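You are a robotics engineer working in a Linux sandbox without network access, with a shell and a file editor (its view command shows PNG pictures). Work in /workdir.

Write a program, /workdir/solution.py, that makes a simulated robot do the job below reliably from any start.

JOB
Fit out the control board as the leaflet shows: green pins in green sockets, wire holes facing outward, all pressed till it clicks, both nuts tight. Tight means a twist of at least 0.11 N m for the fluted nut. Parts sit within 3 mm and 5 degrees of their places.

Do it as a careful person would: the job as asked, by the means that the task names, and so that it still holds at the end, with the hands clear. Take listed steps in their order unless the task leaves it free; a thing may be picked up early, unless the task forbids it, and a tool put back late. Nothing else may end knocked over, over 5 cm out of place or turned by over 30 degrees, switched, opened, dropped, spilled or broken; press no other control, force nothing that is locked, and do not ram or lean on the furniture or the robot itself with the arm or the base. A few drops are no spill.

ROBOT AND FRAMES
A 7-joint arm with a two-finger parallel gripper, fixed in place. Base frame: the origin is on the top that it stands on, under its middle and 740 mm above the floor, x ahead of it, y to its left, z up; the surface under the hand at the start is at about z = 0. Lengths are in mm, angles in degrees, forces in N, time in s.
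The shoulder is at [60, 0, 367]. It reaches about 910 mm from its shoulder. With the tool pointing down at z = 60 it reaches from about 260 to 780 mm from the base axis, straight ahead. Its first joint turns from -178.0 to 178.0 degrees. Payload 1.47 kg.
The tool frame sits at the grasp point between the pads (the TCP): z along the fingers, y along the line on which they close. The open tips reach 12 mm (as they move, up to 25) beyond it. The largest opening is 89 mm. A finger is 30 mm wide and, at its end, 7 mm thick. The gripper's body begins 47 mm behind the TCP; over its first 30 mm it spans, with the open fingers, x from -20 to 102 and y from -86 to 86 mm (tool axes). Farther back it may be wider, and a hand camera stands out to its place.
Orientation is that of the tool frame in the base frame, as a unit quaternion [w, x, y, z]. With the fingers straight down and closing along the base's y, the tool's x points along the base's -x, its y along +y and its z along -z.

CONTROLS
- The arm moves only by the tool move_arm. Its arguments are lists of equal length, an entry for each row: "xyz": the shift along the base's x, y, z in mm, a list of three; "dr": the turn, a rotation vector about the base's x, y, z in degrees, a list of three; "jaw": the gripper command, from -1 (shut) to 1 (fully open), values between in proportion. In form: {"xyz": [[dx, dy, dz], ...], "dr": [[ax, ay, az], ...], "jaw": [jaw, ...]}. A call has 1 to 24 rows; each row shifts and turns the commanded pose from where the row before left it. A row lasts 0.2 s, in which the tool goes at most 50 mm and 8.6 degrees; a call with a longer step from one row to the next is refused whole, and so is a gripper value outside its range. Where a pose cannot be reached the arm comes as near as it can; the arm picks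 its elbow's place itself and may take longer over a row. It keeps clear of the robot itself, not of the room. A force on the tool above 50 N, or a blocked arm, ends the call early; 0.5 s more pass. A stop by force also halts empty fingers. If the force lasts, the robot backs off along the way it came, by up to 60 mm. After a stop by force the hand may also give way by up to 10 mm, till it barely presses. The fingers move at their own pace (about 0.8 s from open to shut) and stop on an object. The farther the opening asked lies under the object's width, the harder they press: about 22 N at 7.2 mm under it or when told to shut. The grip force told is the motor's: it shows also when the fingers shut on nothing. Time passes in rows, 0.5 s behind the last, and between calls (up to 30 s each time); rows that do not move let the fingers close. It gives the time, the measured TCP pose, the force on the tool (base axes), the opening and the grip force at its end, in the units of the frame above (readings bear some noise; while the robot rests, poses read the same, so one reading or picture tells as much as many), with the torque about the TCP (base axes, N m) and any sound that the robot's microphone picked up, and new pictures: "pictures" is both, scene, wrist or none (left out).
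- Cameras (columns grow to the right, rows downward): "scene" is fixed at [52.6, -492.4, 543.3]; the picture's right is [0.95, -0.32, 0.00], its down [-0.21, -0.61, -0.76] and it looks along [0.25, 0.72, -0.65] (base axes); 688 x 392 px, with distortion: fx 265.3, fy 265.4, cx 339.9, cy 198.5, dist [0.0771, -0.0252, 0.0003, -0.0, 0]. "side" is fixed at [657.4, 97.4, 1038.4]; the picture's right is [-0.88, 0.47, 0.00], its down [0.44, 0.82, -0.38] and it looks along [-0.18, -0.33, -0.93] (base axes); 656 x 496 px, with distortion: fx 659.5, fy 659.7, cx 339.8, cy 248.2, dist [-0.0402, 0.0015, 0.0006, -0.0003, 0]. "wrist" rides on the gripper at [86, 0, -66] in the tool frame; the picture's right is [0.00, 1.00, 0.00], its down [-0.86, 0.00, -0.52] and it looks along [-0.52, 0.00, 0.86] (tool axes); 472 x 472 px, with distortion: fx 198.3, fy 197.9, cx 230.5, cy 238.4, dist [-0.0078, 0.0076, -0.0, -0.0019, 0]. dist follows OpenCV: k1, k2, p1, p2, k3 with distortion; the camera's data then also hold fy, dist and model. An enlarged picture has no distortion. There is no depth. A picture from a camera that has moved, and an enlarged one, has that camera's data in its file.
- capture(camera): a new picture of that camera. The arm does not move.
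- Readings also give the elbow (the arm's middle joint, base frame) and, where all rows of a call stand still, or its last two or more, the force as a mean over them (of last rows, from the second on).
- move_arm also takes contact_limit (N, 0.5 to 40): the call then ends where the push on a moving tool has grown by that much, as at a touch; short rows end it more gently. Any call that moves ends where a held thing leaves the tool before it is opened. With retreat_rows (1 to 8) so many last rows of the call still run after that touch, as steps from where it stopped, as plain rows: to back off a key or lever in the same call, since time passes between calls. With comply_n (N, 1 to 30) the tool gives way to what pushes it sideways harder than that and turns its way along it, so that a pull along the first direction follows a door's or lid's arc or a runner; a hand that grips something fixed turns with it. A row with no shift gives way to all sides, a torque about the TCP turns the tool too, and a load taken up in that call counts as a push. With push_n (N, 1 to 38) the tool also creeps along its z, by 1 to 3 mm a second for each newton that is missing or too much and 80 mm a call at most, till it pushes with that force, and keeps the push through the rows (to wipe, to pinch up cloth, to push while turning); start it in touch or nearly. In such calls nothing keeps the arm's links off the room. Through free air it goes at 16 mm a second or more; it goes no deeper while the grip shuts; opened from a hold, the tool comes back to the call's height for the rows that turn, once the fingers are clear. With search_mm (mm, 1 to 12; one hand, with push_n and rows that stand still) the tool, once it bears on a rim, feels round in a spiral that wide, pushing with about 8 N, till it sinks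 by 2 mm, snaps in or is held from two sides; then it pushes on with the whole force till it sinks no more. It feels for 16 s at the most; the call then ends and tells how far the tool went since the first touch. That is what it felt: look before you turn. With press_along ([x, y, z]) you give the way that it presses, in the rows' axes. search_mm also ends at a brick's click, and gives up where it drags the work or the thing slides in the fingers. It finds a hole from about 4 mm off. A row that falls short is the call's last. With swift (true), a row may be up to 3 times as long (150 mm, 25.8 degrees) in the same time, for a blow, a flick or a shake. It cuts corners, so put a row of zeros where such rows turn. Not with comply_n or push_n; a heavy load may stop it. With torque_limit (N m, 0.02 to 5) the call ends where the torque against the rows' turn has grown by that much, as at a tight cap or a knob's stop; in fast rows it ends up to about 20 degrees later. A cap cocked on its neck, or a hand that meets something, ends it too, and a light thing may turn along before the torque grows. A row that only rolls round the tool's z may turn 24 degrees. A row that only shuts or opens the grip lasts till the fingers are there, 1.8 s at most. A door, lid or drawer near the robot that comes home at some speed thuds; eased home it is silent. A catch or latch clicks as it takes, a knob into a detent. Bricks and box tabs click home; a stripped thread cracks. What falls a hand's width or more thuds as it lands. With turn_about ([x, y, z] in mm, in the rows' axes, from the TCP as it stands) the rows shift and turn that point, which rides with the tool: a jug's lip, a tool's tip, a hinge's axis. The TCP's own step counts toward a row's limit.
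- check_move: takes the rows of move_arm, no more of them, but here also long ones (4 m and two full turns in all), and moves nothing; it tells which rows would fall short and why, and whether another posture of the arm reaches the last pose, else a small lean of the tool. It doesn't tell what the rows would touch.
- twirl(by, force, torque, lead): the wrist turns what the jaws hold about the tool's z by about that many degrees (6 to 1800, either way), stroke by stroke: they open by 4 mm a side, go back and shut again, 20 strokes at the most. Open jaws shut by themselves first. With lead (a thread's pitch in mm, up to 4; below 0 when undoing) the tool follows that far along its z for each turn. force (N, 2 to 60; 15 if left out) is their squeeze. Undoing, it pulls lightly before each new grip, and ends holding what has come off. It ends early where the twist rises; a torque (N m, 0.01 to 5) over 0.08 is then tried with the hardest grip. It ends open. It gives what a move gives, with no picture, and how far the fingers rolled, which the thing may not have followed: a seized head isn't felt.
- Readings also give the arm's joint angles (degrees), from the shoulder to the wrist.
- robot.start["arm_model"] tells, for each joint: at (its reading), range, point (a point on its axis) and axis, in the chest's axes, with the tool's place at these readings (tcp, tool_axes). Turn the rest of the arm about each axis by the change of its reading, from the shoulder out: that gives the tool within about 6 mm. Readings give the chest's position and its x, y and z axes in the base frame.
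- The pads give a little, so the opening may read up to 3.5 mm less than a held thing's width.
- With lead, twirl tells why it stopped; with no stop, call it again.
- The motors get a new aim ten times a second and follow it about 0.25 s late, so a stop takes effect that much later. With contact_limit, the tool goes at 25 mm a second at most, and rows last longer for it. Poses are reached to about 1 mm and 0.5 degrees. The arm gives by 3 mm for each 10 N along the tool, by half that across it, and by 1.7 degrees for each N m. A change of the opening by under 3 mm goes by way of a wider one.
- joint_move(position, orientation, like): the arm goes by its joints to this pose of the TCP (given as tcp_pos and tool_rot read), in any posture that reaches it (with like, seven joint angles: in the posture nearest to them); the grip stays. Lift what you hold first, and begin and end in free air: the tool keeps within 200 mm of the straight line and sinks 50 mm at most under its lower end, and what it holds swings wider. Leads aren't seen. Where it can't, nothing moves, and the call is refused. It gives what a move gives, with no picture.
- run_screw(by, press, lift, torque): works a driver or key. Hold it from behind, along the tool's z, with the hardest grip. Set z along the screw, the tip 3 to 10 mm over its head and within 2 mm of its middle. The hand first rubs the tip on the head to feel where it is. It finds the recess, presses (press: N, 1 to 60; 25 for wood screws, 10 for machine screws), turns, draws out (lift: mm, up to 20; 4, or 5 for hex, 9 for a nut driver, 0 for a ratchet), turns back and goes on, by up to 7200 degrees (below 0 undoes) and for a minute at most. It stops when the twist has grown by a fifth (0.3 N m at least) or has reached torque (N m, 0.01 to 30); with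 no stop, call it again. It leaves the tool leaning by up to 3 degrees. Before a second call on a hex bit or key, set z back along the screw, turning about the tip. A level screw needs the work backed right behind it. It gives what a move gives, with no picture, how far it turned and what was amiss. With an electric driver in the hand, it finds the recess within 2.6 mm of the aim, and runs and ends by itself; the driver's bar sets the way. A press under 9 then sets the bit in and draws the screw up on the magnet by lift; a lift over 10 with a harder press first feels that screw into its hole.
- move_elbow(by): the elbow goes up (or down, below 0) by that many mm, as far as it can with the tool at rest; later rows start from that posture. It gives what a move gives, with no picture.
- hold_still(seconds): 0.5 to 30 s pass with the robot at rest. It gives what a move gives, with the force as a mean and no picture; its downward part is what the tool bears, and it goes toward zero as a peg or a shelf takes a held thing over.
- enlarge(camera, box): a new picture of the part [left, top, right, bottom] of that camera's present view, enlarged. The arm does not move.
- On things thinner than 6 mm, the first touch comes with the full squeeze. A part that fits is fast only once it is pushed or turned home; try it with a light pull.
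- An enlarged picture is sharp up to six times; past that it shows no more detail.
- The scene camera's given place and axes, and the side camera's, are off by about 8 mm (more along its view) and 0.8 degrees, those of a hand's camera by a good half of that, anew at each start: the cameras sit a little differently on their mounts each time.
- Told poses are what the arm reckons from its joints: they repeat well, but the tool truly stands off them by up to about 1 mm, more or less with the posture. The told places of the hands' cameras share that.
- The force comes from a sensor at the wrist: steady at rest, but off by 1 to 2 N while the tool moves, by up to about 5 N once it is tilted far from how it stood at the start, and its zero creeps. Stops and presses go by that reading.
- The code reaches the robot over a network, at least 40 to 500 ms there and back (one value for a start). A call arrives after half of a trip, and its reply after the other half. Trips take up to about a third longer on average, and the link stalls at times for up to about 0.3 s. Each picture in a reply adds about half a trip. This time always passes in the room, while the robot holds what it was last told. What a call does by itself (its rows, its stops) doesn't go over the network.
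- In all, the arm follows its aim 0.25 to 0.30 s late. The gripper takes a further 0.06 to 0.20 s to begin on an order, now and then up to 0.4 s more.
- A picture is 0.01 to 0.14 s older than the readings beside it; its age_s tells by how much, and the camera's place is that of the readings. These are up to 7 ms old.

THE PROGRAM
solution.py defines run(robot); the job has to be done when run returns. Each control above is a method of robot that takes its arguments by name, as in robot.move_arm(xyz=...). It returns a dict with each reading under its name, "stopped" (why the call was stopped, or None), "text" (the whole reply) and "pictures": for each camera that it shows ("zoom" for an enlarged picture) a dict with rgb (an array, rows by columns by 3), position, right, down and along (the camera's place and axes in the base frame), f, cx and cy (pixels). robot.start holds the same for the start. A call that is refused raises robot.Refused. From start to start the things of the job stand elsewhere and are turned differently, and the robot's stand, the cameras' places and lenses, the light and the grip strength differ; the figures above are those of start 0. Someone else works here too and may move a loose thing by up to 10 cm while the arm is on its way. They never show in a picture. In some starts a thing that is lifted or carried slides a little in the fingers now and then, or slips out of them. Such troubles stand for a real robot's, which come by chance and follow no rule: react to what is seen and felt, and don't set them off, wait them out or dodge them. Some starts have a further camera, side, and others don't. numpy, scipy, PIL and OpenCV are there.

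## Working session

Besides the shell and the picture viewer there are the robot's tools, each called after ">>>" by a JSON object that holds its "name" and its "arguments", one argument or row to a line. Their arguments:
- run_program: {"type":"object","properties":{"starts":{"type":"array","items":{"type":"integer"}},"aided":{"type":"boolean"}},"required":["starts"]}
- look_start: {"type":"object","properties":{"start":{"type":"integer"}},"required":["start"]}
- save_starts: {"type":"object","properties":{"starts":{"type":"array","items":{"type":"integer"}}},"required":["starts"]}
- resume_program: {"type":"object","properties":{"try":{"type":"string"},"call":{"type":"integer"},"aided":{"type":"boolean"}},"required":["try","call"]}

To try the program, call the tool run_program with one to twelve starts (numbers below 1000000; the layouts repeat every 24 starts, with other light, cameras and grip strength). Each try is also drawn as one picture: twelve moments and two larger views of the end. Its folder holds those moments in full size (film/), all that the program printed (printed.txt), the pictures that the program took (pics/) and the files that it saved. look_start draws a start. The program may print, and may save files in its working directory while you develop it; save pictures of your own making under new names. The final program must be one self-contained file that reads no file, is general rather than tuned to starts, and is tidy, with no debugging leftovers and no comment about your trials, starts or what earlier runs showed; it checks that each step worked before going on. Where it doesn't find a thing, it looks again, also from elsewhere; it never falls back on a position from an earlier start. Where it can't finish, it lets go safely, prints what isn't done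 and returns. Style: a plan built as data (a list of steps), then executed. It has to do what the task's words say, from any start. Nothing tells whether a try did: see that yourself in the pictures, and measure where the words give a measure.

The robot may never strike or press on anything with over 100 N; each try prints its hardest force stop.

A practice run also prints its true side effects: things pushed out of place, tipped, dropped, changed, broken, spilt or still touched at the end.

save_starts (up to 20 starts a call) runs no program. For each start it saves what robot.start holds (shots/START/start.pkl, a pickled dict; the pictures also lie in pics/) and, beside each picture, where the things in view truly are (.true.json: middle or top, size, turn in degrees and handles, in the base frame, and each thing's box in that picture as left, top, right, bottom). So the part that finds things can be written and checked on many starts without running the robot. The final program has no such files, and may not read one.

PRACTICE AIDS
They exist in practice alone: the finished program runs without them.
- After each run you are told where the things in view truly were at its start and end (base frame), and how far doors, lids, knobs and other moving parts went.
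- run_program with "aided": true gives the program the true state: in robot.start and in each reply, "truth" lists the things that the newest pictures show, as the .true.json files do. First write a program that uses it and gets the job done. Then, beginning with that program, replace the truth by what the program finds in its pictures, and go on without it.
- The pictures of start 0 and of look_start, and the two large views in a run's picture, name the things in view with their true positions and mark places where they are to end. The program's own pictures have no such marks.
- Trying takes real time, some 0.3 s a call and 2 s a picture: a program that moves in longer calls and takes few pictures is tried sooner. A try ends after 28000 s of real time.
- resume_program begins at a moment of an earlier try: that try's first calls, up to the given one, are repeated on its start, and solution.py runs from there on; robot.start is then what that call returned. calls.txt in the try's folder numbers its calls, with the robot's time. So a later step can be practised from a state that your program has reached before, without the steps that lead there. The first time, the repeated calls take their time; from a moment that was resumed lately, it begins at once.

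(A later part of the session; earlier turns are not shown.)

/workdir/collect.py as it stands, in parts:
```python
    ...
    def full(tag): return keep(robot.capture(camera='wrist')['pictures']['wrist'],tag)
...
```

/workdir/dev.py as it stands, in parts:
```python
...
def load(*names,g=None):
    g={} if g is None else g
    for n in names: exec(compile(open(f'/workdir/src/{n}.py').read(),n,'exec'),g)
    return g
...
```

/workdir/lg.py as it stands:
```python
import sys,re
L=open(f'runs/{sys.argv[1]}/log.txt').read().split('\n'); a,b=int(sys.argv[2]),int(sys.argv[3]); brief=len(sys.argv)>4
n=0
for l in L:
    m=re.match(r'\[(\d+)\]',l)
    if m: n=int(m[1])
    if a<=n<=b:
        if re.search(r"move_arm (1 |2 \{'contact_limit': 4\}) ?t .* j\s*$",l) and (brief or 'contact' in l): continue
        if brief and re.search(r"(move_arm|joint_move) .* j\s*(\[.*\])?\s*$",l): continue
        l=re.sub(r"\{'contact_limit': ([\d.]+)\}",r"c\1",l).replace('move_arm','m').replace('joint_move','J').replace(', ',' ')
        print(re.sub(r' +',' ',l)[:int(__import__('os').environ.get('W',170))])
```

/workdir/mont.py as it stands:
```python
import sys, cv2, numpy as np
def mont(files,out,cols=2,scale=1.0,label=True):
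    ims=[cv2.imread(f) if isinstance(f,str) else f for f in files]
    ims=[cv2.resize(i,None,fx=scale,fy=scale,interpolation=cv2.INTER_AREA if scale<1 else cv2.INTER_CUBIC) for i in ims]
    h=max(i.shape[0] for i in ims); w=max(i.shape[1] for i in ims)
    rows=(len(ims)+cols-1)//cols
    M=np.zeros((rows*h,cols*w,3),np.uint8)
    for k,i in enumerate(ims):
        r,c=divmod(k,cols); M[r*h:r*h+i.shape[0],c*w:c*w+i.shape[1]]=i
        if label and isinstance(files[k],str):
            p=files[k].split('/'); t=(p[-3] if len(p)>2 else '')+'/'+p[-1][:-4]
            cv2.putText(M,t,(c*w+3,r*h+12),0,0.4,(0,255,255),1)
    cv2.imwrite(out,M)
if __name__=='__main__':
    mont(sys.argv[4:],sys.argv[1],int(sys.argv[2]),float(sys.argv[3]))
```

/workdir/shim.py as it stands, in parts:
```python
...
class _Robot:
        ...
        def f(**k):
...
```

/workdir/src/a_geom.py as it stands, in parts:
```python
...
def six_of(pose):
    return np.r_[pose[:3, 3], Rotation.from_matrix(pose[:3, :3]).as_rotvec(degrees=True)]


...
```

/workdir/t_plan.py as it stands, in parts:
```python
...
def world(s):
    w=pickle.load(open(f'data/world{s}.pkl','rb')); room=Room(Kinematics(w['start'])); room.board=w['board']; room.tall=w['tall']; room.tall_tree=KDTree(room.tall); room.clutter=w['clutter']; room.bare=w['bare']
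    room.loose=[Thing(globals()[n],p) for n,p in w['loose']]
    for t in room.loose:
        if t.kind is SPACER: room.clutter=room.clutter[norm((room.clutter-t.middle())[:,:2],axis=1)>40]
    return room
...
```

```bash
cd /workdir && W=200 python3 lg.py 020_start0 222 262 | grep -vE "search|slide"| sed 's/: stopped in row.*//'; echo; W=200 python3 lg.py 020_start0 764 845 | grep -vE "search|slide" | sed 's/: stopped in row.*//' | head -75
```

```text
[222] sight AXIS_DRIVER d [ 0.6 0.32 -0. ] [ 0. -0. -0.26] q 0.76 a 0.69
[222] sight AXIS_DRIVER d [-0.15 0.58 -1.39] [ 0.2 0.22 -0.04] q 0.77 a 0.69
[222] -- look_again flip q 0.76/0.66 a 0.69/0.19 yaw 11 TRUE axis driver d [ 0.7 0.09 -0.47] yaw 11.0 tilt 0 2s
[223] m 14 c4 t 251.8 [709.6 -171.9 63.5] F [0.4 0.3 -0.1] w 16.0 0.1 j 
[224] sight AXIS_DRIVER d [-0.47 0.07 -0. ] [ 0. 0. -0.02] q 0.82 a 0.67
[224] -- look_again flip q 0.82/0.76 a 0.67/0.22 yaw 11 TRUE axis driver d [ 1.17 0.03 -0.47] yaw 11.0 tilt 0 2s
[225] m 6 c4 t 254.5 [709.9 -171.0 39.6] F [0.2 0.6 -0.6] w 16.0 0.1 j 
[228] m 6 c2.5 t 258.4 [709.3 -170.6 36.5] F [0.4 0.4 -0.2] w 16.0 0.1 j 
[229] m 1 t 259.5 [709.3 -170.6 36.5] F [0.3 0.5 0.0] w 9.3 21.6 j 
[230] sight AXIS_DRIVER d [ 0.04 -0.25 -0. ] [ 0.01 -0.02 0.11] q 0.69 a 0.65
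[230] -- close_on vs plan [ 1.35 0.02 -0.03 0.02 -0.36 -0.11] marks 488 z 0.5 TRUE axis driver d [ 1.71 0.4 -0.46] yaw 11.0 tilt 0 4s
[231] m 6 c8 t 261.9 [709.7 -170.8 55.8] F [0.5 0.1 -0.6] w 9.0 22.5 j 
[232] m 6 t 263.7 [707.4 -169.9 126.4] F [0.4 0.6 -0.4] w 9.0 21.2 j 
[233] J t 268.3 [454.8 -259.8 143.7] F [0.7 0.2 -0.3] w 9.0 22.6 j [ -35 18 1 128 0 34 -119] 
[234] m 1 t 269.1 [454.9 -259.9 143.7] F [0.6 0.3 -0.3] w 9.0 21.6 j 
[235] -- check_hold TRUE axis driver d [ 0.77 0.26 -0.87] yaw 176.0 tilt 0 2s
[236] sight BOARD d [-0.56 -0.01 -0.08] [0. 0.09 0. ] q 0.79 a 0.76
[237] m 17 c4 t 275.0 [454.3 -258.4 67.1] F [0.6 0.4 -0.2] w 9.0 21.9 j 
[238] -- check_hold TRUE axis driver d [ 1.21 0.73 -0.7 ] yaw 176.0 tilt 0 2s
[239] sight BOARD d [-0.03 -0.1 0.37] [-0.08 0.13 -0.06] q 0.72 a 0.68
[240] m 3 c4 t 277.9 [455.1 -258.4 61.7] F [0.6 0.7 -0.4] w 9.0 22.2 j 
[243] -- line_up home 54.0 15s
[244] m 18 c9 t 283.5 [454.6 -260.0 60.4] F [0.3 0.4 0.8] w 9.0 22.0 j stopped in row 9: TOUCH 
[245] -- check_hold TRUE axis driver d [ 1.13 0.55 -0.97] yaw 176.0 tilt 0 2s
[247] m 1 t 295.2 [454.4 -259.3 55.2] F [0.5 0.5 -0.6] w 16.0 0.0 j {'heard': 'pop'} 
[248] m 7 c8 t 297.3 [454.0 -259.0 80.1] F [0.5 0.4 -0.2] w 16.0 0.0 j 
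[249] m 4 t 298.7 [453.5 -259.2 145.7] F [0.7 0.2 -0.6] w 16.0 0.1 j 
[250] sight BOARD d [0.15 0.2 0.33] [-0. 0.06 0.09] q 0.80 a 0.79
[251] sight AXIS_DRIVER d [-0.37 -0.37 2.66] [ 0.05 -0.66 -1.56] q 0.72 a 0.76
[251] !! attempt TROUBLE the part is not seen in its place
[252] J t 302.8 [477.3 -267.2 256.2] F [1.0 0.4 -0.2] w 16.0 0.1 j [-29 1 -4 133 0 31 0] 
[253] m 1 t 303.7 [477.4 -267.3 256.2] F [0.6 0.2 -0.4] w 16.0 0.1 j 
[254] m 1 t 305.1 [477.4 -267.2 256.0] F [0.5 0.2 -0.3] w 89.0 0.1 j 
[255] sight BOARD d [ 0.07 0.08 -0.2 ] [-0.1 -0.05 -0.06] q 0.79 a 0.71
[255] -- recover 3s
[255] -- choose driver in Z: at [ 454.25 -257.85 28.79] lean 0/0 w 13.9 area 87 0s
[256] J t 309.6 [454.2 -257.9 143.8] F [0.8 0.4 -0.3] w 89.0 0.1 j [-30 18 -3 128 2 34 150] 
[257] m 1 t 310.4 [454.1 -257.8 143.6] F [0.5 1.0 -0.5] w 89.0 0.0 j 
[258] m 1 t 311.9 [454.1 -257.8 143.5] F [0.7 0.6 -0.4] w 21.1 0.1 j 
[259] sight BOARD d [0.73 0.13 0. ] [-0.18 0.13 0.05] q 0.76 a 0.70
[260] sight AXIS_DRIVER d [-0.17 -1.1 -0. ] [-0. -0. -1.93] q 0.81 a 0.86
[260] sight AXIS_DRIVER d [-0.27 0.05 0.73] [ 0.15 -0.7 0.09] q 0.80 a 0.86
[260] -- look_again flip q 0.81/0.69 a 0.86/0.43 yaw 174 TRUE axis driver d [0.18 0.87 1.03] yaw 174.0 tilt 0 2s
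[261] m 14 c4 t 317.6 [455.6 -259.2 82.4] F [0.7 0.3 0.1] w 21.1 0.1 j 
[262] sight AXIS_DRIVER d [0.03 0.06 0. ] [-0. -0. 0.02] q 0.79 a 0.84
[262] -- look_again flip q 0.79/0.74 a 0.84/0.45 yaw 174 TRUE axis driver d [0.16 0.81 1.03] yaw 174.0 tilt 0 2s

[764] J t 1196.8 [125.7 -321.2 116.2] F [0.1 -0.1 -1.6] w 53.1 0.1 j [ -79 2 0 158 0 20 -170] 
[765] m 1 t 1197.6 [125.8 -321.2 116.2] F [0.3 0.1 -1.7] w 53.1 0.1 j 
[766] m 1 t 1198.9 [125.8 -321.2 116.1] F [0.2 0.0 -1.7] w 27.2 0.0 j 
[767] sight NUT d [-1.14 0.14 0. ] [-0. 0. -0.01] q 0.79 a 0.83
[767] sight NUT d [-0.01 0.36 0.88] [-0.43 0.11 -0.02] q 0.80 a 0.82
[767] -- look_again TRUE fluted nut d [ 1.31 -0.11 -0.01] yaw -53.0 tilt 0 1s
[768] m 14 c4 t 1203.2 [124.0 -320.4 54.3] F [0.0 -0.4 -1.5] w 27.2 0.1 j 
[769] sight NUT d [ 0.04 0.15 -0. ] [-0. 0. -0.06] q 0.80 a 0.83
[769] -- look_again TRUE fluted nut d [ 1.27 -0.26 -0.01] yaw -53.0 tilt 0 1s
[770] m 6 c4 t 1205.4 [125.3 -319.8 28.9] F [-0.1 0.2 -1.8] w 27.2 0.1 j 
[772] m 8 c2.5 t 1208.7 [125.1 -320.7 25.0] F [0.3 0.0 0.6] w 27.2 0.0 j 
[773] m 1 t 1210.2 [125.0 -320.7 25.2] F [0.0 0.3 1.7] w 20.8 21.7 j 
[774] sight NUT d [-0.06 -0.32 -0. ] [ 0. -0. -0.16] q 0.76 a 0.80
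[774] -- close_on vs plan [ 0.63 -0.06 -0.96 -0. 0.01 0.16] marks 379 z 0.5 TRUE fluted nut d [ 0.39 0.06 -0.01] yaw -53.0 tilt 0 4s
[775] m 6 c8 t 1212.5 [124.9 -321.0 43.8] F [-0.1 -0.1 -1.7] w 20.8 21.4 j 
[776] m 6 t 1214.4 [124.7 -321.3 115.6] F [0.2 0.1 -2.0] w 20.8 21.6 j 
[777] J t 1216.7 [531.0 -261.7 169.8] F [0.0 -0.2 -1.8] w 20.8 21.0 j [ -29 25 0 112 0 44 -116] 
[778] m 1 t 1217.5 [531.1 -261.5 170.2] F [-0.1 -0.2 -1.8] w 20.8 20.8 j 
[779] -- check_hold TRUE fluted nut d [0.43 0.46 0.09] yaw -57.0 tilt 0 2s
[780] sight BOARD d [-0.24 -0.08 0.47] [-0.03 0.09 -0. ] q 0.80 a 0.77
[781] m 17 c4 t 1223.1 [530.8 -261.7 93.3] F [0.3 0.0 -1.5] w 20.8 20.7 j 
[782] -- check_hold TRUE fluted nut d [0.84 0.76 0.03] yaw -58.0 tilt 0 2s
[783] sight BOARD d [-0.17 -0.17 0.29] [-0.05 0.05 0.02] q 0.85 a 0.66
[784] m 3 c4 t 1225.8 [531.1 -260.6 87.6] F [0.3 -0.3 -1.3] w 20.8 20.9 j 
[785] -- line_up home 80.4 13s
[786] m 12 c3 t 1228.7 [531.0 -261.7 85.2] F [1.1 -0.9 -3.7] w 20.8 20.5 j stopped in row 6: TOUCH 
[787] m 20 {'push_n': 4 'turn_about': [-0.5439453470085027 0.4963482875229488 -0.0]} t 1233.5 [530.6 -259.9 84.5] F [-0.8 3.6 4.6] w 20.8 20.7 j 
[788] m 1 t 1235.2 [530.6 -259.9 84.4] F [0.1 0.0 -1.7] w 30.7 0.0 j 
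[789] m 24 c4 t 1240.6 [529.1 -261.5 81.4] F [0.2 -0.2 -1.7] w 30.7 0.0 j 
[790] m 5 c4 t 1242.3 [529.0 -261.8 81.3] F [-0.2 -0.1 -1.9] w 30.7 0.1 j 
[793] twirl {'by': 900 'force': 15 'torque': 0.15 'lead': 0.8} t 1295.4 [531.4 -260.1 83.4] F [-0.3 0.1 -1.7] w 32.0 0.0 j {'fingers rolled': 900.0 'strokes': 6} 
[794] m 24 c4 t 1300.9 [531.2 -260.8 82.9] F [-0.1 0.2 -1.2] w 31.7 0.1 j 
[795] m 8 c4 t 1302.4 [526.0 -263.0 80.9] F [0.0 0.3 -2.1] w 32.0 0.0 j stopped in row 4: TOUCH {'out of reach approached as far as the arm can': 'row 4 (row 4: joint 7 at its end (1 is at the shoulde
[795] !! attempt TROUBLE the hand was stopped
[796] m 6 c8 t 1304.2 [525.3 -263.4 105.8] F [-0.2 0.3 -1.5] w 32.0 0.2 j 
[797] m 4 t 1305.7 [527.0 -262.2 170.7] F [-0.1 0.1 -2.0] w 31.7 0.1 j 
[798] J t 1310.3 [367.8 -205.5 345.5] F [0.0 0.2 -1.7] w 32.0 0.0 j [-32 -20 -1 134 0 66 0] 
[799] m 1 t 1311.1 [368.0 -205.5 345.3] F [0.0 0.2 -1.9] w 32.0 0.0 j 
[800] J t 1312.7 [474.0 -265.8 254.9] F [0.1 0.2 -2.3] w 31.7 0.1 j [-31 1 -2 134 0 30 0] 
[801] m 1 t 1313.5 [473.9 -265.8 255.4] F [-0.4 0.2 -1.7] w 31.7 0.1 j 
[802] m 1 t 1315.2 [474.0 -265.8 255.4] F [-0.3 0.2 -1.9] w 89.0 0.2 j 
[803] sight BOARD d [-0.33 -0.53 -0.22] [-0.08 -0.04 -0.45] q 0.83 a 0.63
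[803] -- recover 7s
[803] -- choose first nut: at [ 530.08 -262.36 66.35] lean 0/0 w 20.7 area 53 0s
[804] J t 1320.2 [529.5 -262.0 177.3] F [0.0 0.4 -1.6] w 89.0 0.0 j [ -31 24 2 112 -1 44 -169] 
[805] m 1 t 1321.1 [529.4 -262.3 176.9] F [-0.3 0.2 -1.6] w 89.0 0.0 j 
[806] m 1 t 1322.5 [529.4 -262.3 176.9] F [-0.4 0.0 -1.6] w 27.2 0.1 j 
[807] sight BOARD d [ 0.14 -0.42 0.07] [-0. 0.06 0.05] q 0.73 a 0.76
[808] sight NUT d [-0.92 0.93 -0. ] [ 0. 0. -2.83] q 0.71 a 0.81
[808] sight NUT d [ 0.65 -0.53 -1.67] [-0.28 -0.51 -1.51] q 0.79 a 0.83
[808] -- look_again TRUE fluted nut d [ 1.62 -0.13 -3.51] yaw -44.0 tilt 0 1s
[809] m 14 c4 t 1327.1 [529.7 -261.6 114.2] F [-0.3 0.2 -1.4] w 27.2 0.0 j 
[810] sight NUT d [-0.26 0.47 -0. ] [ 0. 0. -1.] q 0.62 a 0.78
[810] -- look_again TRUE fluted nut d [ 1.88 -0.6 -3.51] yaw -44.0 tilt 0 1s
[811] m 6 c4 t 1329.4 [529.7 -261.0 89.9] F [-0.3 0.2 -1.8] w 27.2 0.1 j 
[814] m 5 c2.5 t 1333.2 [529.1 -261.8 86.4] F [-0.5 0.0 -1.8] w 27.2 0.1 j 
[815] m 1 t 1335.2 [529.6 -261.3 86.5] F [-0.1 0.6 -1.4] w 20.8 20.9 j 
[816] sight NUT d [-0.84 0.78 -0. ] [0.01 0.01 0.48] q 0.51 a 0.74
[816] -- close_on vs plan [ 1.59 -0.01 -0.33 0. 0.02 -0.48] marks 366 z 61.0 TRUE fluted nut d [ 2.66 -1.43 -3.51] yaw -44.0 tilt 0 5s
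[817] m 6 c8 t 1337.0 [529.5 -261.1 86.6] F [2.3 -1.0 -6.5] w 20.8 21.6 j stopped in row 3: TOUCH 
[817] !! attempt TROUBLE the fluted nut did not come up with the hand
[818] m 11 c8 t 1338.7 [527.3 -261.6 97.2] F [2.5 0.8 -8.3] w 21.1 21.2 j stopped in row 5: TOUCH 
[819] m 1 t 1340.2 [527.2 -261.4 97.7] F [-0.2 -0.1 -1.9] w 28.2 0.0 j 
[820] m 7 c8 t 1342.2 [525.4 -262.2 122.6] F [-0.5 0.2 -1.9] w 28.2 0.0 j 
[821] m 4 t 1343.7 [527.7 -261.5 188.4] F [-0.2 0.3 -1.8] w 28.2 0.0 j 
[822] J t 1347.8 [474.0 -267.1 255.5] F [-0.5 0.0 -1.8] w 28.2 0.0 j [-24 1 -9 134 0 30 0] 
[823] m 1 t 1348.7 [474.0 -267.2 255.3] F [-0.3 0.0 -1.9] w 28.2 0.0 j 
[824] m 1 t 1350.2 [474.1 -267.2 255.3] F [-0.2 -0.2 -1.8] w 88.3 0.0 j 
[825] sight BOARD d [ 1.05 -0.05 -0.12] [-0.1 -0.03 -0.41] q 0.82 a 0.61
[825] -- recover 9s
[825] -- choose first nut: at [ 527.01 -260.96 77.19] lean 0/0 w 20.7 area 53 0s
[826] J t 1355.0 [527.6 -261.8 187.8] F [0.2 0.1 -1.6] w 88.3 0.0 j [ -31 23 2 111 -2 46 -164] 
[827] m 1 t 1355.8 [527.6 -261.7 187.9] F [0.1 0.1 -1.5] w 88.3 0.2 j 
[828] m 1 t 1357.3 [527.6 -261.7 187.9] F [-0.1 0.2 -1.6] w 27.5 0.1 j 
[829] sight BOARD d [ 0.11 -0.33 0.21] [0. 0.06 0.04] q 0.75 a 0.74
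```

```bash
cd /workdir && grep -E "^\[246\]" runs/020_start0/log.txt | cut -c1-500; W=200 python3 lg.py 020_start1 642 668 | grep -vE "search"| sed 's/: stopped in row.*//'; echo; W=200 python3 lg.py 020_start2 401 420 | sed 's/: stopped in row.*//'; python3 mont.py tmp/m.png 4 0.9 $(ls runs/020_start1/v06{4[3-9],5?,6[0-4]}_*.jpg 2>/dev/null| grep -v _s_) $(ls runs/020_start2/v04{0[2-9],1?}_*.jpg 2>/dev/null)
```

```text
[246] move_arm 4 {'push_n': 9, 'search_mm': 3, 'press_along': [0, 0, -1]} t 293.6 [454.3, -259.4, 55.3] F [1.8, 0.5, -0.5] w 9.3 21.8 j  stopped in row 4: it sank and bears again, or is held from two sides {'the tool went since the first touch': [-0.6, 0.9, -5.1], 'heard': 'snap'} 
[642] sight RED_FUSE d [-0.01 -0.05 0.24] [ 0.04 -0.02 -0.77] q 0.73 a 0.82
[642] -- attempt DONE fuse in 10A 73s
[642] -- choose radio module: at [ 723.14 -286.26 7.2 ] lean 15/15 w 24.9 area 32 0s
[643] J t 912.3 [701.3 -294.2 115.7] F [0.5 -0.9 -0.1] w 0.0 22.2 j [-32 55 6 74 9 42 127] 
[644] m 1 t 913.1 [701.3 -294.0 115.9] F [0.5 -0.9 -0.1] w 0.0 23.1 j 
[645] m 1 t 914.3 [701.3 -294.0 115.9] F [0.5 -0.9 -0.2] w 32.0 0.1 j 
[646] sight RADIO d [-0.16 0.17 -0. ] [-0. 0. -0.01] q 0.84 a 0.23
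[646] sight RADIO d [ 0.05 -0.01 -0.1 ] [-0.43 0.19 -0.21] q 0.84 a 0.22
[646] -- look_again flip q 0.84/0.57 a 0.23/-0.32 yaw -161 TRUE radio module d [ 1.02 -0.92 -0.2 ] yaw -161.0 tilt 0 1s
[647] m 14 c4 t 918.8 [711.6 -289.8 56.3] F [0.7 -1.0 -0.1] w 32.0 0.0 j 
[648] sight RADIO d [-0.21 -0.21 -0. ] [-0. 0. 0.05] q 0.81 a -0.10
[648] -- look_again flip q 0.81/0.58 a -0.10/-0.59 yaw -161 TRUE radio module d [ 1.23 -0.7 -0.2 ] yaw -161.0 tilt 0 1s
[649] m 7 c4 t 921.4 [717.2 -288.3 31.1] F [0.5 -0.9 -0.1] w 32.0 0.1 j 
[652] m 8 c2.5 t 925.7 [718.1 -288.0 27.8] F [0.8 -0.9 1.4] w 32.0 0.1 j 
[653] m 1 t 927.1 [718.3 -288.5 28.1] F [-0.9 0.1 4.0] w 24.8 27.0 j 
[654] sight RADIO d [ 0.03 0. -0. ] [ 0. 0.01 -0.09] q 0.74 a -0.19
[654] -- close_on vs plan [ 0.12 -0. -0.57 0.02 -0.09 0.09] marks 645 z 0.5 TRUE radio module d [ 1.22 -0.76 -0.2 ] yaw -161.0 tilt 0 4s
[655] m 6 c8 t 929.5 [717.8 -288.7 46.7] F [0.6 -1.2 -0.2] w 24.8 28.0 j 
[656] m 6 t 931.3 [701.1 -293.9 115.3] F [0.6 -0.9 -0.5] w 24.8 27.6 j 
[657] J t 933.6 [406.3 -268.2 132.9] F [0.4 -0.8 -0.3] w 24.8 27.3 j [-56 12 18 145 24 13 120] 
[658] m 1 t 934.4 [406.4 -268.0 132.9] F [0.5 -0.9 -0.1] w 24.8 27.2 j 
[659] slide [-0.06 0. -0.06] pitch 0.0 gain 0.001 n 645 1.5s
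[659] -- check_hold TRUE radio module d [0.69 0.03 0.04] yaw 178.0 tilt 0 2s
[660] sight BOARD d [ 0.58 -0.36 0.11] [ 0. 0. -0.02] q 0.62 a 0.78
[661] m 17 c4 t 940.4 [425.6 -269.3 59.1] F [0.5 -0.7 -0.2] w 24.8 27.3 j 
[662] slide [0. 0. 0.] pitch 0.0 gain 0.000 n 645 1.7s
[662] -- check_hold TRUE radio module d [ 1.46 -0.91 -0.44] yaw 177.0 tilt 0 2s
[663] sight BOARD d [-0.24 0.28 0.23] [ 0.03 -0.03 -0.04] q 0.59 a 0.63
[664] m 3 c4 t 944.1 [424.4 -269.6 53.5] F [-0.1 -0.9 0.3] w 24.8 27.4 j stopped in row 3: TOUCH 
[664] !! line_up TROUBLE the hand was stopped
[664] !! attempt TROUBLE the hand was stopped
[665] m 18 c8 t 948.3 [424.7 -269.8 135.0] F [0.5 -1.1 -0.1] w 24.8 27.2 j 
[666] J t 950.7 [701.3 -294.0 115.4] F [0.4 -1.1 0.0] w 24.8 27.1 j [-33 55 9 74 6 42 128] 
[667] m 1 t 951.5 [701.2 -293.7 116.1] F [0.5 -1.1 -0.3] w 24.8 27.2 j 
[668] slide [-0.27 0. 0.16] pitch -0.5 gain 0.007 n 645 1.4s
[668] -- check_hold TRUE radio module d [ 1.17 -0.4 -0.15] yaw -161.0 tilt 0 2s

[401] sight GREEN_TERMINAL d [-0.09 0.04 0.25] [ 0.15 -0.14 0.29] q 0.72 a 0.94
[401] -- attempt DONE terminal block in IN 41s
[401] -- choose terminal block in BED: at [ 64.81 221.87 12.09] lean 30/30 w 11.9 area 149 0s
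[402] J t 612.5 [62.5 273.1 110.6] F [0.0 0.0 -0.4] w 0.0 23.1 j [130 17 -38 142 11 56 169] 
[403] m 1 t 613.4 [62.6 273.1 110.6] F [0.0 -0.1 -0.3] w 0.0 22.3 j 
[404] m 1 t 614.8 [62.6 273.1 110.5] F [0.0 0.0 -0.4] w 18.8 0.1 j 
[405] sight GREEN_TERMINAL d [ 1.02 -1.26 -0. ] [-0. 0. -0.36] q 0.71 a 0.90
[405] search GREEN_TERMINAL 1 at [ 65.82 220.47 12.02] yaw -88 tilt 0 q 0.73 a 0.90 0.3s
[405] sight GREEN_TERMINAL d [ 0.01 -0.32 -1.25] [-1.11 0.12 -0.08] q 0.75 a 0.91
[405] -- look_again flip q 0.71/0.43 a 0.90/0.59 yaw -88 TRUE terminal block d [-1.82 -0.61 -0.09] yaw -89.0 tilt 0 1s
[406] m 14 c4 t 619.3 [64.3 250.9 55.2] F [0.5 -0.1 -0.4] w 18.8 0.1 j 
[407] sight GREEN_TERMINAL d [ 0.28 -0.31 -0. ] [0. 0. 0.01] q 0.01 a -0.79
[407] !! look_again TROUBLE the green terminal block is not where it was expected
[407] !! attempt TROUBLE the green terminal block is not where it was expected
[408] m 6 c8 t 621.8 [63.7 263.4 75.6] F [0.2 -0.3 -0.4] w 18.8 0.1 j 
[409] m 4 t 623.4 [64.2 286.0 136.5] F [0.2 0.1 -0.7] w 18.8 0.0 j 
[410] J t 627.9 [275.7 435.2 254.5] F [0.4 0.3 -0.4] w 18.8 0.1 j [ 78 0 -14 135 0 30 0] 
[411] m 1 t 628.9 [275.4 435.2 254.3] F [0.3 0.1 -0.5] w 18.8 0.1 j 
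[412] m 1 t 630.7 [275.5 435.2 254.2] F [0.2 0.2 -0.5] w 88.8 0.1 j 
[413] sight BOARD d [-0.18 0.19 -0.35] [ 0. -0.07 -0.04] q 0.79 a 0.66
[414] J t 633.9 [46.7 242.3 239.2] F [0.3 -0.2 -0.7] w 88.8 0.0 j [ 67 -59 22 175 37 56 -68] 
[415] m 1 t 634.9 [46.9 242.7 239.5] F [0.2 0.0 -0.4] w 88.8 0.0 j 
[416] m 1 t 636.0 [46.9 242.6 239.5] F [0.2 -0.1 -0.4] w 88.8 0.1 j 
[418] search GREEN_TERMINAL 5 at [ 64.58 221.24 12.08] yaw -87 tilt 0 q 0.73 a 0.76 0.6s
[418] -- seek green terminal block 4s
[418] -- recover 10s
[418] -- choose terminal block in BED: at [ 64.58 221.24 12.08] lean 30/30 w 11.9 area 144 0s
[419] J t 643.3 [62.5 273.6 110.1] F [0.3 -0.2 -0.5] w 88.8 0.1 j [131 17 -39 142 12 56 168] 
[420] m 1 t 644.3 [62.3 273.5 110.1] F [0.4 0.0 -0.4] w 88.8 0.0 j 
```

View /workdir/tmp/m.png

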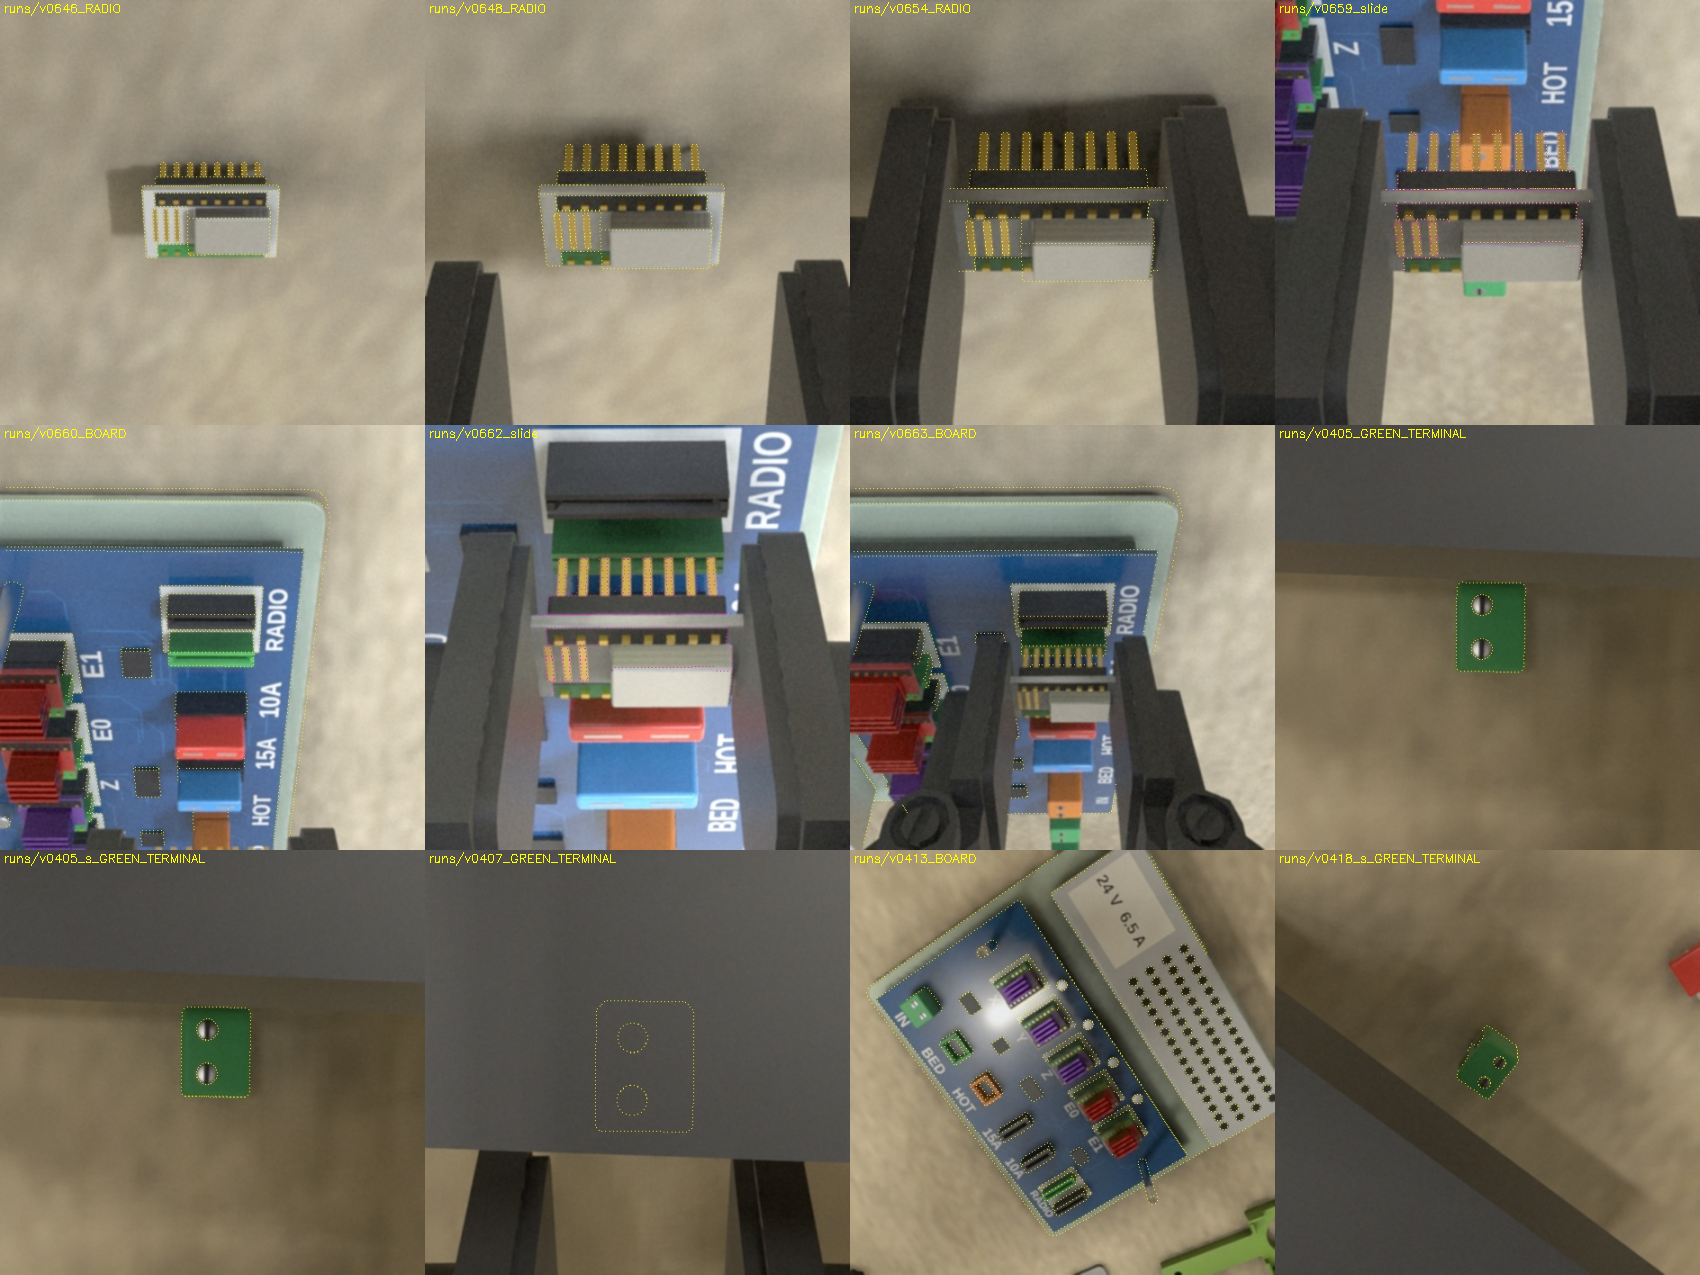

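```bash
cd /workdir && grep -B1 "line_up TROUBLE" runs/020_start1/log.txt | grep move_arm | cut -c1-120; grep -E "choose radio" runs/020_start*/log.txt | cut -c1-130| head -12; for s in 0 4; do n=$(grep "DONE radio" runs/020_start$s/log.txt | sed 's/\[\([0-9]*\)\].*/\1/'); W=190 python3 lg.py 020_start$s $((n-14)) $n | grep -vE "slide"; done; cat > t_map.py <<'E'
import pickle,sys,numpy as np,cv2
ims=[]
for r in sys.argv[1:]:
    w=pickle.load(open(f'runs/{r}/world.pkl','rb')); im=np.full((700,700,3),255,np.uint8)
    P=lambda p:(int(350-p[1]*0.4),int(450-p[0]*0.4))
    for p in w['bare']: cv2.circle(im,P(p),2,(220,240,220),-1)
    for p in w['clutter']: cv2.circle(im,P(p),1,(150,150,150),-1)
    t=w['tall']
    for p in t[np.argsort(t[:,2])]: cv2.circle(im,P(p),2,tuple(int(c) for c in cv2.applyColorMap(np.uint8([[min(p[2],255)]]),cv2.COLORMAP_JET)[0,0]),-1)
    for n,p in w['loose']: cv2.circle(im,P(p[:3,3]),3,(0,0,0),-1)
    cv2.drawMarker(im,P((0,0)),(0,0,0)); cv2.drawMarker(im,P(w['board'][:3,3]),(255,0,0)); ims.append(im)
cv2.imwrite('tmp/m2.png',np.hstack(ims))
E
python3 t_map.py 020_start2 020_start0; python3 - <<'E'
import cv2,numpy as np
a=cv2.imread('/workdir/tmp/m2.png'); b=cv2.imread('/workdir/runs/020_start2/film.png'); print(b.shape)
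import glob; f=sorted(glob.glob('/workdir/runs/020_start2/film/*')); print(f)
b=np.hstack([cv2.resize(cv2.imread(x),(700,500)) for x in (f[-1],'/workdir/runs/020_start2/pics/000_scene.png')]); cv2.imwrite('/workdir/tmp/m2.png',np.vstack([a,b]))
E
```

```text
[664] move_arm 3 {'contact_limit': 4} t 944.1 [424.4, -269.6, 53.5] F [-0.1, -0.9, 0.3] w 24.8 27.4 j  stopped in row 3:
[703] move_arm 2 {'contact_limit': 4} t 1010.7 [425.0, -269.3, 53.0] F [0.1, -0.8, 0.0] w 24.8 27.0 j  stopped in row 2:
[740] move_arm 3 {'contact_limit': 4} t 1076.4 [424.8, -269.4, 53.4] F [0.4, -0.9, 0.1] w 24.8 26.5 j  stopped in row 3:
[778] move_arm 2 {'contact_limit': 4} t 1142.0 [424.9, -268.7, 53.3] F [0.1, -0.6, -0.2] w 24.8 27.5 j  stopped in row 2
[813] move_arm 3 {'contact_limit': 4} t 1204.8 [425.7, -269.0, 53.0] F [-0.3, -0.5, 0.0] w 24.8 26.9 j  stopped in row 3
[851] move_arm 2 {'contact_limit': 4} t 1271.0 [426.2, -268.7, 53.4] F [-0.6, -1.0, 0.6] w 24.8 26.7 j  stopped in row 2
[889] move_arm 2 {'contact_limit': 4} t 1336.8 [426.3, -268.7, 53.3] F [-0.8, -0.7, 0.4] w 24.8 27.3 j  stopped in row 2
[924] move_arm 3 {'contact_limit': 4} t 1399.9 [426.7, -268.8, 53.5] F [-0.4, -1.0, 0.6] w 24.8 26.5 j  stopped in row 3
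runs/020_start0/log.txt:[632] -- choose radio module: at [ 592.32 -348.91    7.18] lean 0/0 w 24.9 area 32  0s
runs/020_start1/log.txt:[642] -- choose radio module: at [ 723.14 -286.26    7.2 ] lean 15/15 w 24.9 area 32  0s
runs/020_start1/log.txt:[679] -- choose radio module: at [ 723.95 -285.88    7.2 ] lean 15/15 w 24.9 area 32  0s
runs/020_start1/log.txt:[718] -- choose radio module: at [ 724.88 -286.07    7.47] lean 15/15 w 24.9 area 32  0s
runs/020_start1/log.txt:[755] -- choose radio module: at [ 724.74 -286.29    7.46] lean 15/15 w 24.9 area 32  0s
runs/020_start1/log.txt:[793] -- choose radio module: at [ 724.21 -285.47    7.46] lean 15/15 w 24.9 area 32  0s
runs/020_start1/log.txt:[828] -- choose radio module: at [ 725.09 -285.17    7.46] lean 15/15 w 24.9 area 32  0s
runs/020_start1/log.txt:[866] -- choose radio module: at [ 725.65 -284.18    7.25] lean 15/15 w 24.9 area 32  0s
runs/020_start1/log.txt:[904] -- choose radio module: at [ 725.81 -284.14    7.5 ] lean 15/15 w 24.9 area 32  0s
runs/020_start4/log.txt:[611] -- choose radio module: at [ 759.49 -196.68    7.21] lean 15/15 w 16.6 area 60 STAGE 0s
runs/020_start4/log.txt:[636] -- choose radio module: at [592.94   9.17   7.2 ] lean 0/0 w 24.9 area 32  0s
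[648] m 1 t 971.0 [382.6 -202.6 137.5] F [0.1 -0.1 -1.9] w 25.0 21.2 j 
[649] -- check_hold TRUE radio module d [0.32 0.71 0.03] yaw 177.0 tilt 1 3s
[650] sight BOARD d [ 0.59 -0.24 -0.07] [ 0.01 0.01 -0.03] q 0.68 a 0.80
[651] m 17 c4 t 977.3 [384.0 -202.3 60.2] F [0.5 0.4 -1.4] w 25.0 21.3 j 
[652] -- check_hold TRUE radio module d [ 0.97 0.62 -0.97] yaw 176.0 tilt 1 2s
[653] sight BOARD d [ 0.04 -0.03 0.17] [-0. 0.02 -0.04] q 0.55 a 0.59
[654] -- line_up home 47.3 16s
[655] m 18 c9 t 983.4 [383.6 -202.9 51.7] F [0.5 0.2 -1.1] w 25.0 22.0 j stopped in row 11: TOUCH 
[656] -- check_hold TRUE radio module d [ 0.32 -0.26 -0.41] yaw 176.0 tilt 1 2s
[657] m 4 {'push_n': 9 'search_mm': 3 'press_along': [0 0 -1]} t 996.7 [383.8 -200.5 48.7] F [0.4 0.2 -0.6] w 25.0 21.7 j stopped in row 4: it sank and bears again or is held from two sides 
[658] m 1 t 997.7 [383.7 -200.4 48.6] F [0.4 0.0 -1.3] w 32.0 0.1 j 
[659] m 7 c8 t 999.8 [383.9 -200.4 73.7] F [0.6 0.2 -1.6] w 32.0 0.0 j 
[660] m 4 t 1001.2 [383.2 -200.1 139.2] F [0.5 0.3 -1.5] w 32.0 0.0 j 
[661] sight BOARD d [0.3 0.87 0.18] [ 0.01 -0.01 -0.29] q 0.63 a 0.74
[662] sight RADIO d [0.08 0.57 1.22] [-0.47 0.34 0.2 ] q 0.82 a 0.39
[662] -- attempt DONE radio module 48s
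[662] -- choose first spacer: at [ 567.37 -124.55 16.29] lean 0/0 w 14 area 86 0s
[652] m 1 t 969.4 [380.4 -201.6 138.0] F [0.7 -0.1 0.5] w 24.8 25.0 j 
[653] -- check_hold TRUE radio module d [-0.12 0.27 -0.57] yaw -180.0 tilt 0 2s
[654] sight BOARD d [0.27 0.02 0.84] [ 0.04 -0.01 -0.1 ] q 0.64 a 0.79
[655] m 17 c4 t 975.9 [380.3 -201.3 61.2] F [0.6 -0.1 0.6] w 24.8 25.3 j 
[656] -- check_hold TRUE radio module d [-0.02 0.11 -0.87] yaw -180.0 tilt 0 3s
[657] sight BOARD d [0.33 0.04 0.77] [0. 0.03 0.05] q 0.54 a 0.60
[658] m 3 c4 t 979.8 [380.9 -201.7 55.9] F [0.4 0.1 0.7] w 24.8 25.3 j 
[658] -- line_up home 48.2 16s
[659] m 17 c9 t 982.6 [380.8 -202.1 52.2] F [0.8 0.0 0.2] w 24.8 25.2 j stopped in row 11: TOUCH 
[660] -- check_hold TRUE radio module d [ 0.19 -0.07 -0.65] yaw 180.0 tilt 0 3s
[661] m 4 {'push_n': 9 'search_mm': 3 'press_along': [0 0 -1]} t 993.7 [381.0 -202.1 48.8] F [0.5 0.0 0.8] w 24.8 25.4 j stopped in row 4: it sank and bears again or is held from two sides {
[662] m 1 t 995.0 [381.0 -202.1 48.8] F [0.4 0.0 0.7] w 31.6 0.0 j 
[663] m 7 c8 t 997.0 [380.6 -201.7 74.0] F [0.6 0.2 0.5] w 31.6 0.0 j 
[664] m 4 t 998.5 [381.3 -202.6 138.8] F [0.6 0.2 0.5] w 31.6 0.0 j 
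[665] sight BOARD d [-0.31 -0.3 0.82] [0.02 0.01 0.1 ] q 0.62 a 0.75
[666] sight RADIO d [-0.02 -0.28 1.5 ] [ 0.07 0.21 -0.16] q 0.79 a 0.46
[666] -- attempt DONE radio module 78s
[666] -- choose first spacer: at [520.64 -91.52 16.29] lean 0/0 w 14 area 86 0s
(1000, 1280, 3)
['/workdir/runs/020_start2/film/00_0s.png', '/workdir/runs/020_start2/film/01_38s.png', '/workdir/runs/020_start2/film/02_63s.png', '/workdir/runs/020_start2/film/03_104s.png', '/workdir/runs/020_start2/film/04_147s.png', '/workdir/runs/020_start2/film/05_207s.png', '/workdir/runs/020_start2/film/06_266s.png', '/workdir/runs/020_start2/film/07_371s.png', '/workdir/runs/020_start2/film/08_513s.png', '/workdir/runs/020_start2/film/09_675s.png', '/workdir/runs/020_start2/film/10_754s.png', '/workdir/runs/020_start2/film/11_849s.png']
```

View /workdir/tmp/m2.png

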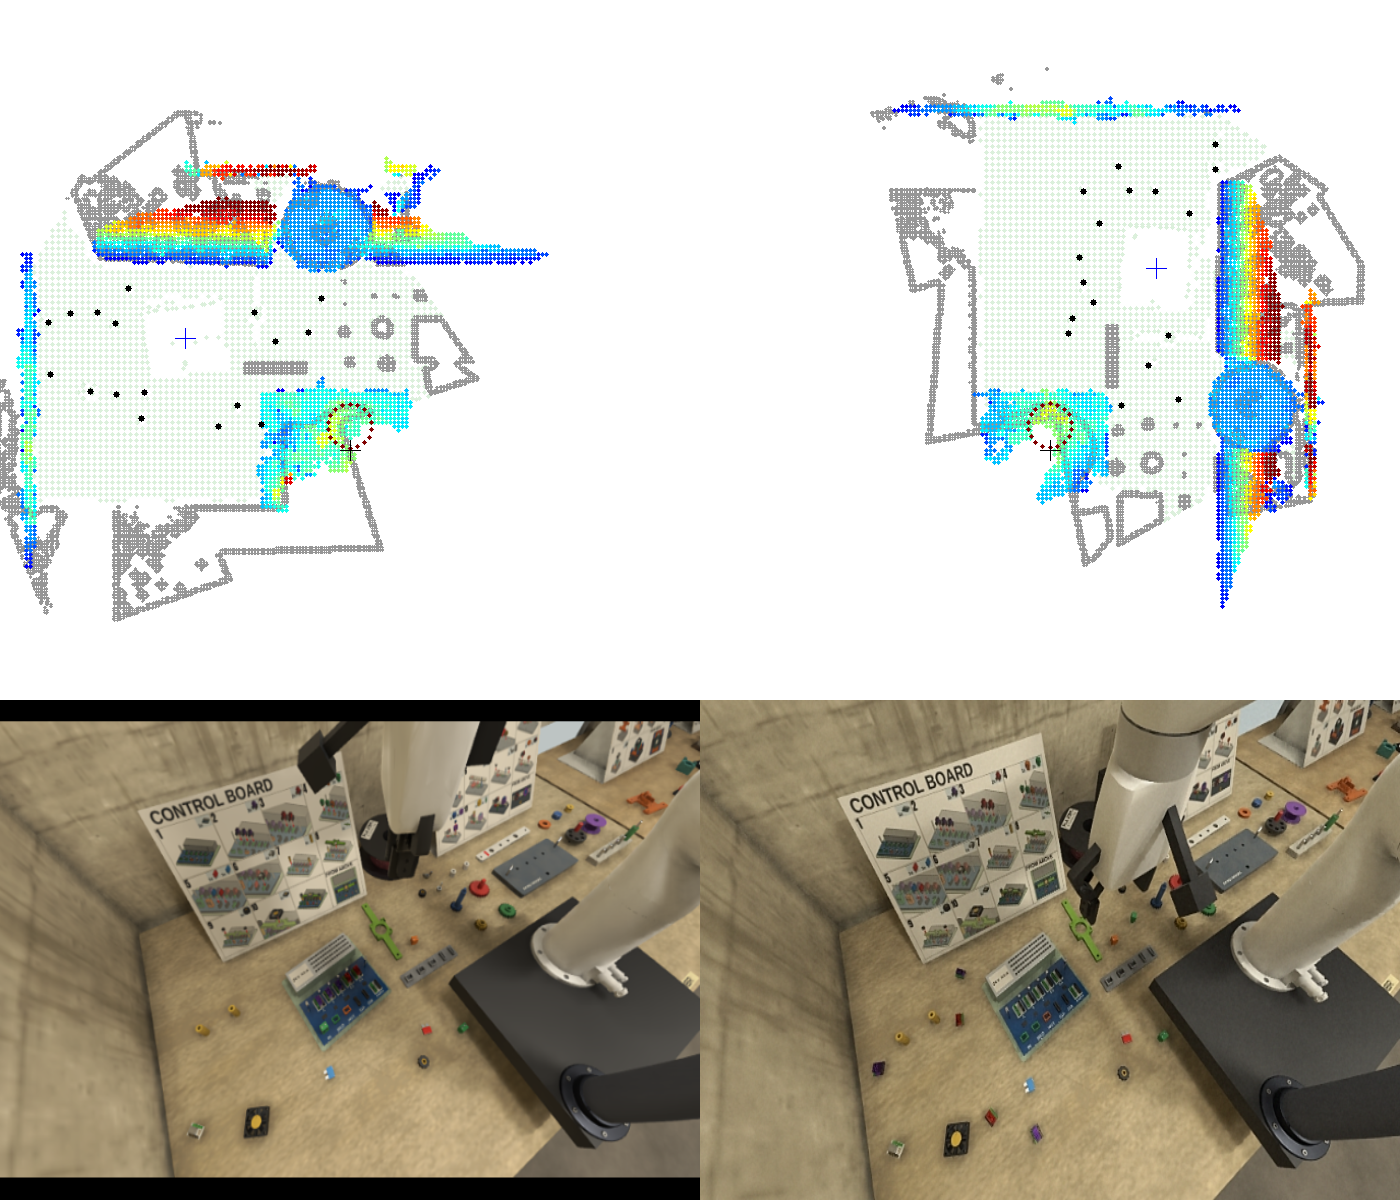

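```bash
cd /workdir && cat > t_stat.py <<'E'
from dev import *
import sys,glob,collections
globals().update(load('a_geom'))
def sights(run):
    f=open(f'runs/{run}/sights.pkl','rb'); L=[]
    while True:
        try: L.append(pickle.load(f))
        except EOFError: return L
if __name__=='__main__':
  D=collections.defaultdict(list)
  for run in sys.argv[1:]:
    for s in sights(run):
        if s['who']=='<genexpr>': D[s['name']].append(np.r_[six_of(inv(s['prior'])@s['pose'])[:3],s['q']])
  for k,v in D.items(): v=np.array(v); print(k,len(v),'mean',v.mean(0),'z',v[:,2].round(1).tolist()[:24])
E
python3 t_stat.py 020_start0 020_start1 020_start2 020_start4; python3 - <<'E'
import pickle,numpy as np
from scipy.spatial import KDTree
for s in range(12):
    w=pickle.load(open(f'/workdir/data/world{s}.pkl','rb')); t=w['tall']; t=t[(t[:,2]>60)&(t[:,2]<130)&(np.linalg.norm(t[:,:2],axis=1)<330)]
    near=t[np.linalg.norm(t[:,:2]-[60,0],axis=1)<260]
    d=KDTree(t[:,:2]).query(np.array([p[:2,3] for n,p in w['loose']]))[0]; k=np.argsort(d)[:3]
    print(s,'z',np.percentile(near[:,2],[25,50,75]),[(w['loose'][i][0],w['loose'][i][1][:2,3].round().astype(int).tolist(),int(d[i])) for i in k])
E
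```

```text
AXIS_DRIVER 13 mean [-0.04  0.    0.42  0.77] z [0.3, 0.0, 2.7, 0.4, 0.2, 0.2, 0.4, 0.0, -0.0, 0.1, 0.3, 0.3, 0.5]
EXTRUDER_DRIVER 8 mean [0.02 0.05 0.2  0.8 ] z [0.1, 0.0, 0.3, 0.1, 0.1, 0.2, 0.5, 0.2]
GREEN_TERMINAL 7 mean [-0.06 -0.04  0.38  0.72] z [0.4, 0.3, 0.5, 0.4, 0.3, 0.4, 0.4]
ORANGE_TERMINAL 3 mean [-0.06 -0.06  0.62  0.8 ] z [0.5, 0.5, 0.9]
BLUE_FUSE 3 mean [-0.02  0.16 -0.54  0.8 ] z [-0.6, -0.0, -1.0]
RED_FUSE 3 mean [ 0.03  0.09 -0.01  0.67] z [-0.3, 0.2, 0.0]
RADIO 2 mean [ 0.01 -0.12  1.36  0.8 ] z [1.2, 1.5]
SPACER 4 mean [-0.14  0.    0.14  0.73] z [0.8, 0.4, -0.6, -0.0]
BRACKET 2 mean [0.04 0.05 0.15 0.63] z [0.6, -0.3]
NUT 6 mean [-0.04  0.    0.35  0.62] z [0.2, 0.4, 0.4, 0.4, 0.5, 0.2]
FAN 1 mean [-0.09  0.35  0.18  0.77] z [0.2]
0 z [ 80.  90. 100.] [('GREEN_TERMINAL', [112, -178], 30), ('BLUE_FUSE', [211, -245], 133), ('ORANGE_TERMINAL', [292, -45], 142)]
1 z [ 80.  90. 110.] [('NUT', [157, -204], 65), ('GREEN_TERMINAL', [209, -250], 133), ('BLUE_FUSE', [354, -17], 205)]
2 z [ 80. 100. 110.] [('GREEN_TERMINAL', [65, 221], 4), ('RED_FUSE', [112, 280], 60), ('NUT', [60, 328], 105)]
3 z [ 80.  90. 100.] [('NUT', [158, -260], 123), ('NUT', [266, -103], 126), ('BLUE_FUSE', [277, -142], 138)]
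4 z [ 80.  90. 100.] [('ORANGE_TERMINAL', [247, -103], 107), ('NUT', [217, -260], 148), ('NUT', [339, -65], 192)]
5 z [ 80.  90. 100.] [('BLUE_FUSE', [241, -66], 91), ('NUT', [215, -300], 181), ('RED_FUSE', [325, -217], 208)]
6 z [ 80.  90. 100.] [('GREEN_TERMINAL', [198, -262], 136), ('NUT', [294, -61], 153), ('NUT', [238, -265], 164)]
7 z [ 80.  90. 100.] [('NUT', [221, -74], 78), ('ORANGE_TERMINAL', [108, -279], 129), ('RED_FUSE', [284, -83], 140)]
8 z [ 80.  90. 100.] [('ORANGE_TERMINAL', [170, -280], 142), ('GREEN_TERMINAL', [217, -269], 150), ('NUT', [268, -269], 181)]
9 z [ 80.  90. 100.] [('ORANGE_TERMINAL', [264, -208], 136), ('GREEN_TERMINAL', [283, -262], 187), ('NUT', [256, -316], 211)]
10 z [ 80.  90. 100.] [('RED_FUSE', [195, -68], 55), ('EXTRUDER_DRIVER', [238, -88], 98), ('BLUE_FUSE', [163, -269], 126)]
11 z [ 80.  90. 110.] [('RED_FUSE', [163, -212], 83), ('GREEN_TERMINAL', [284, -1], 138), ('NUT', [276, -209], 157)]
```

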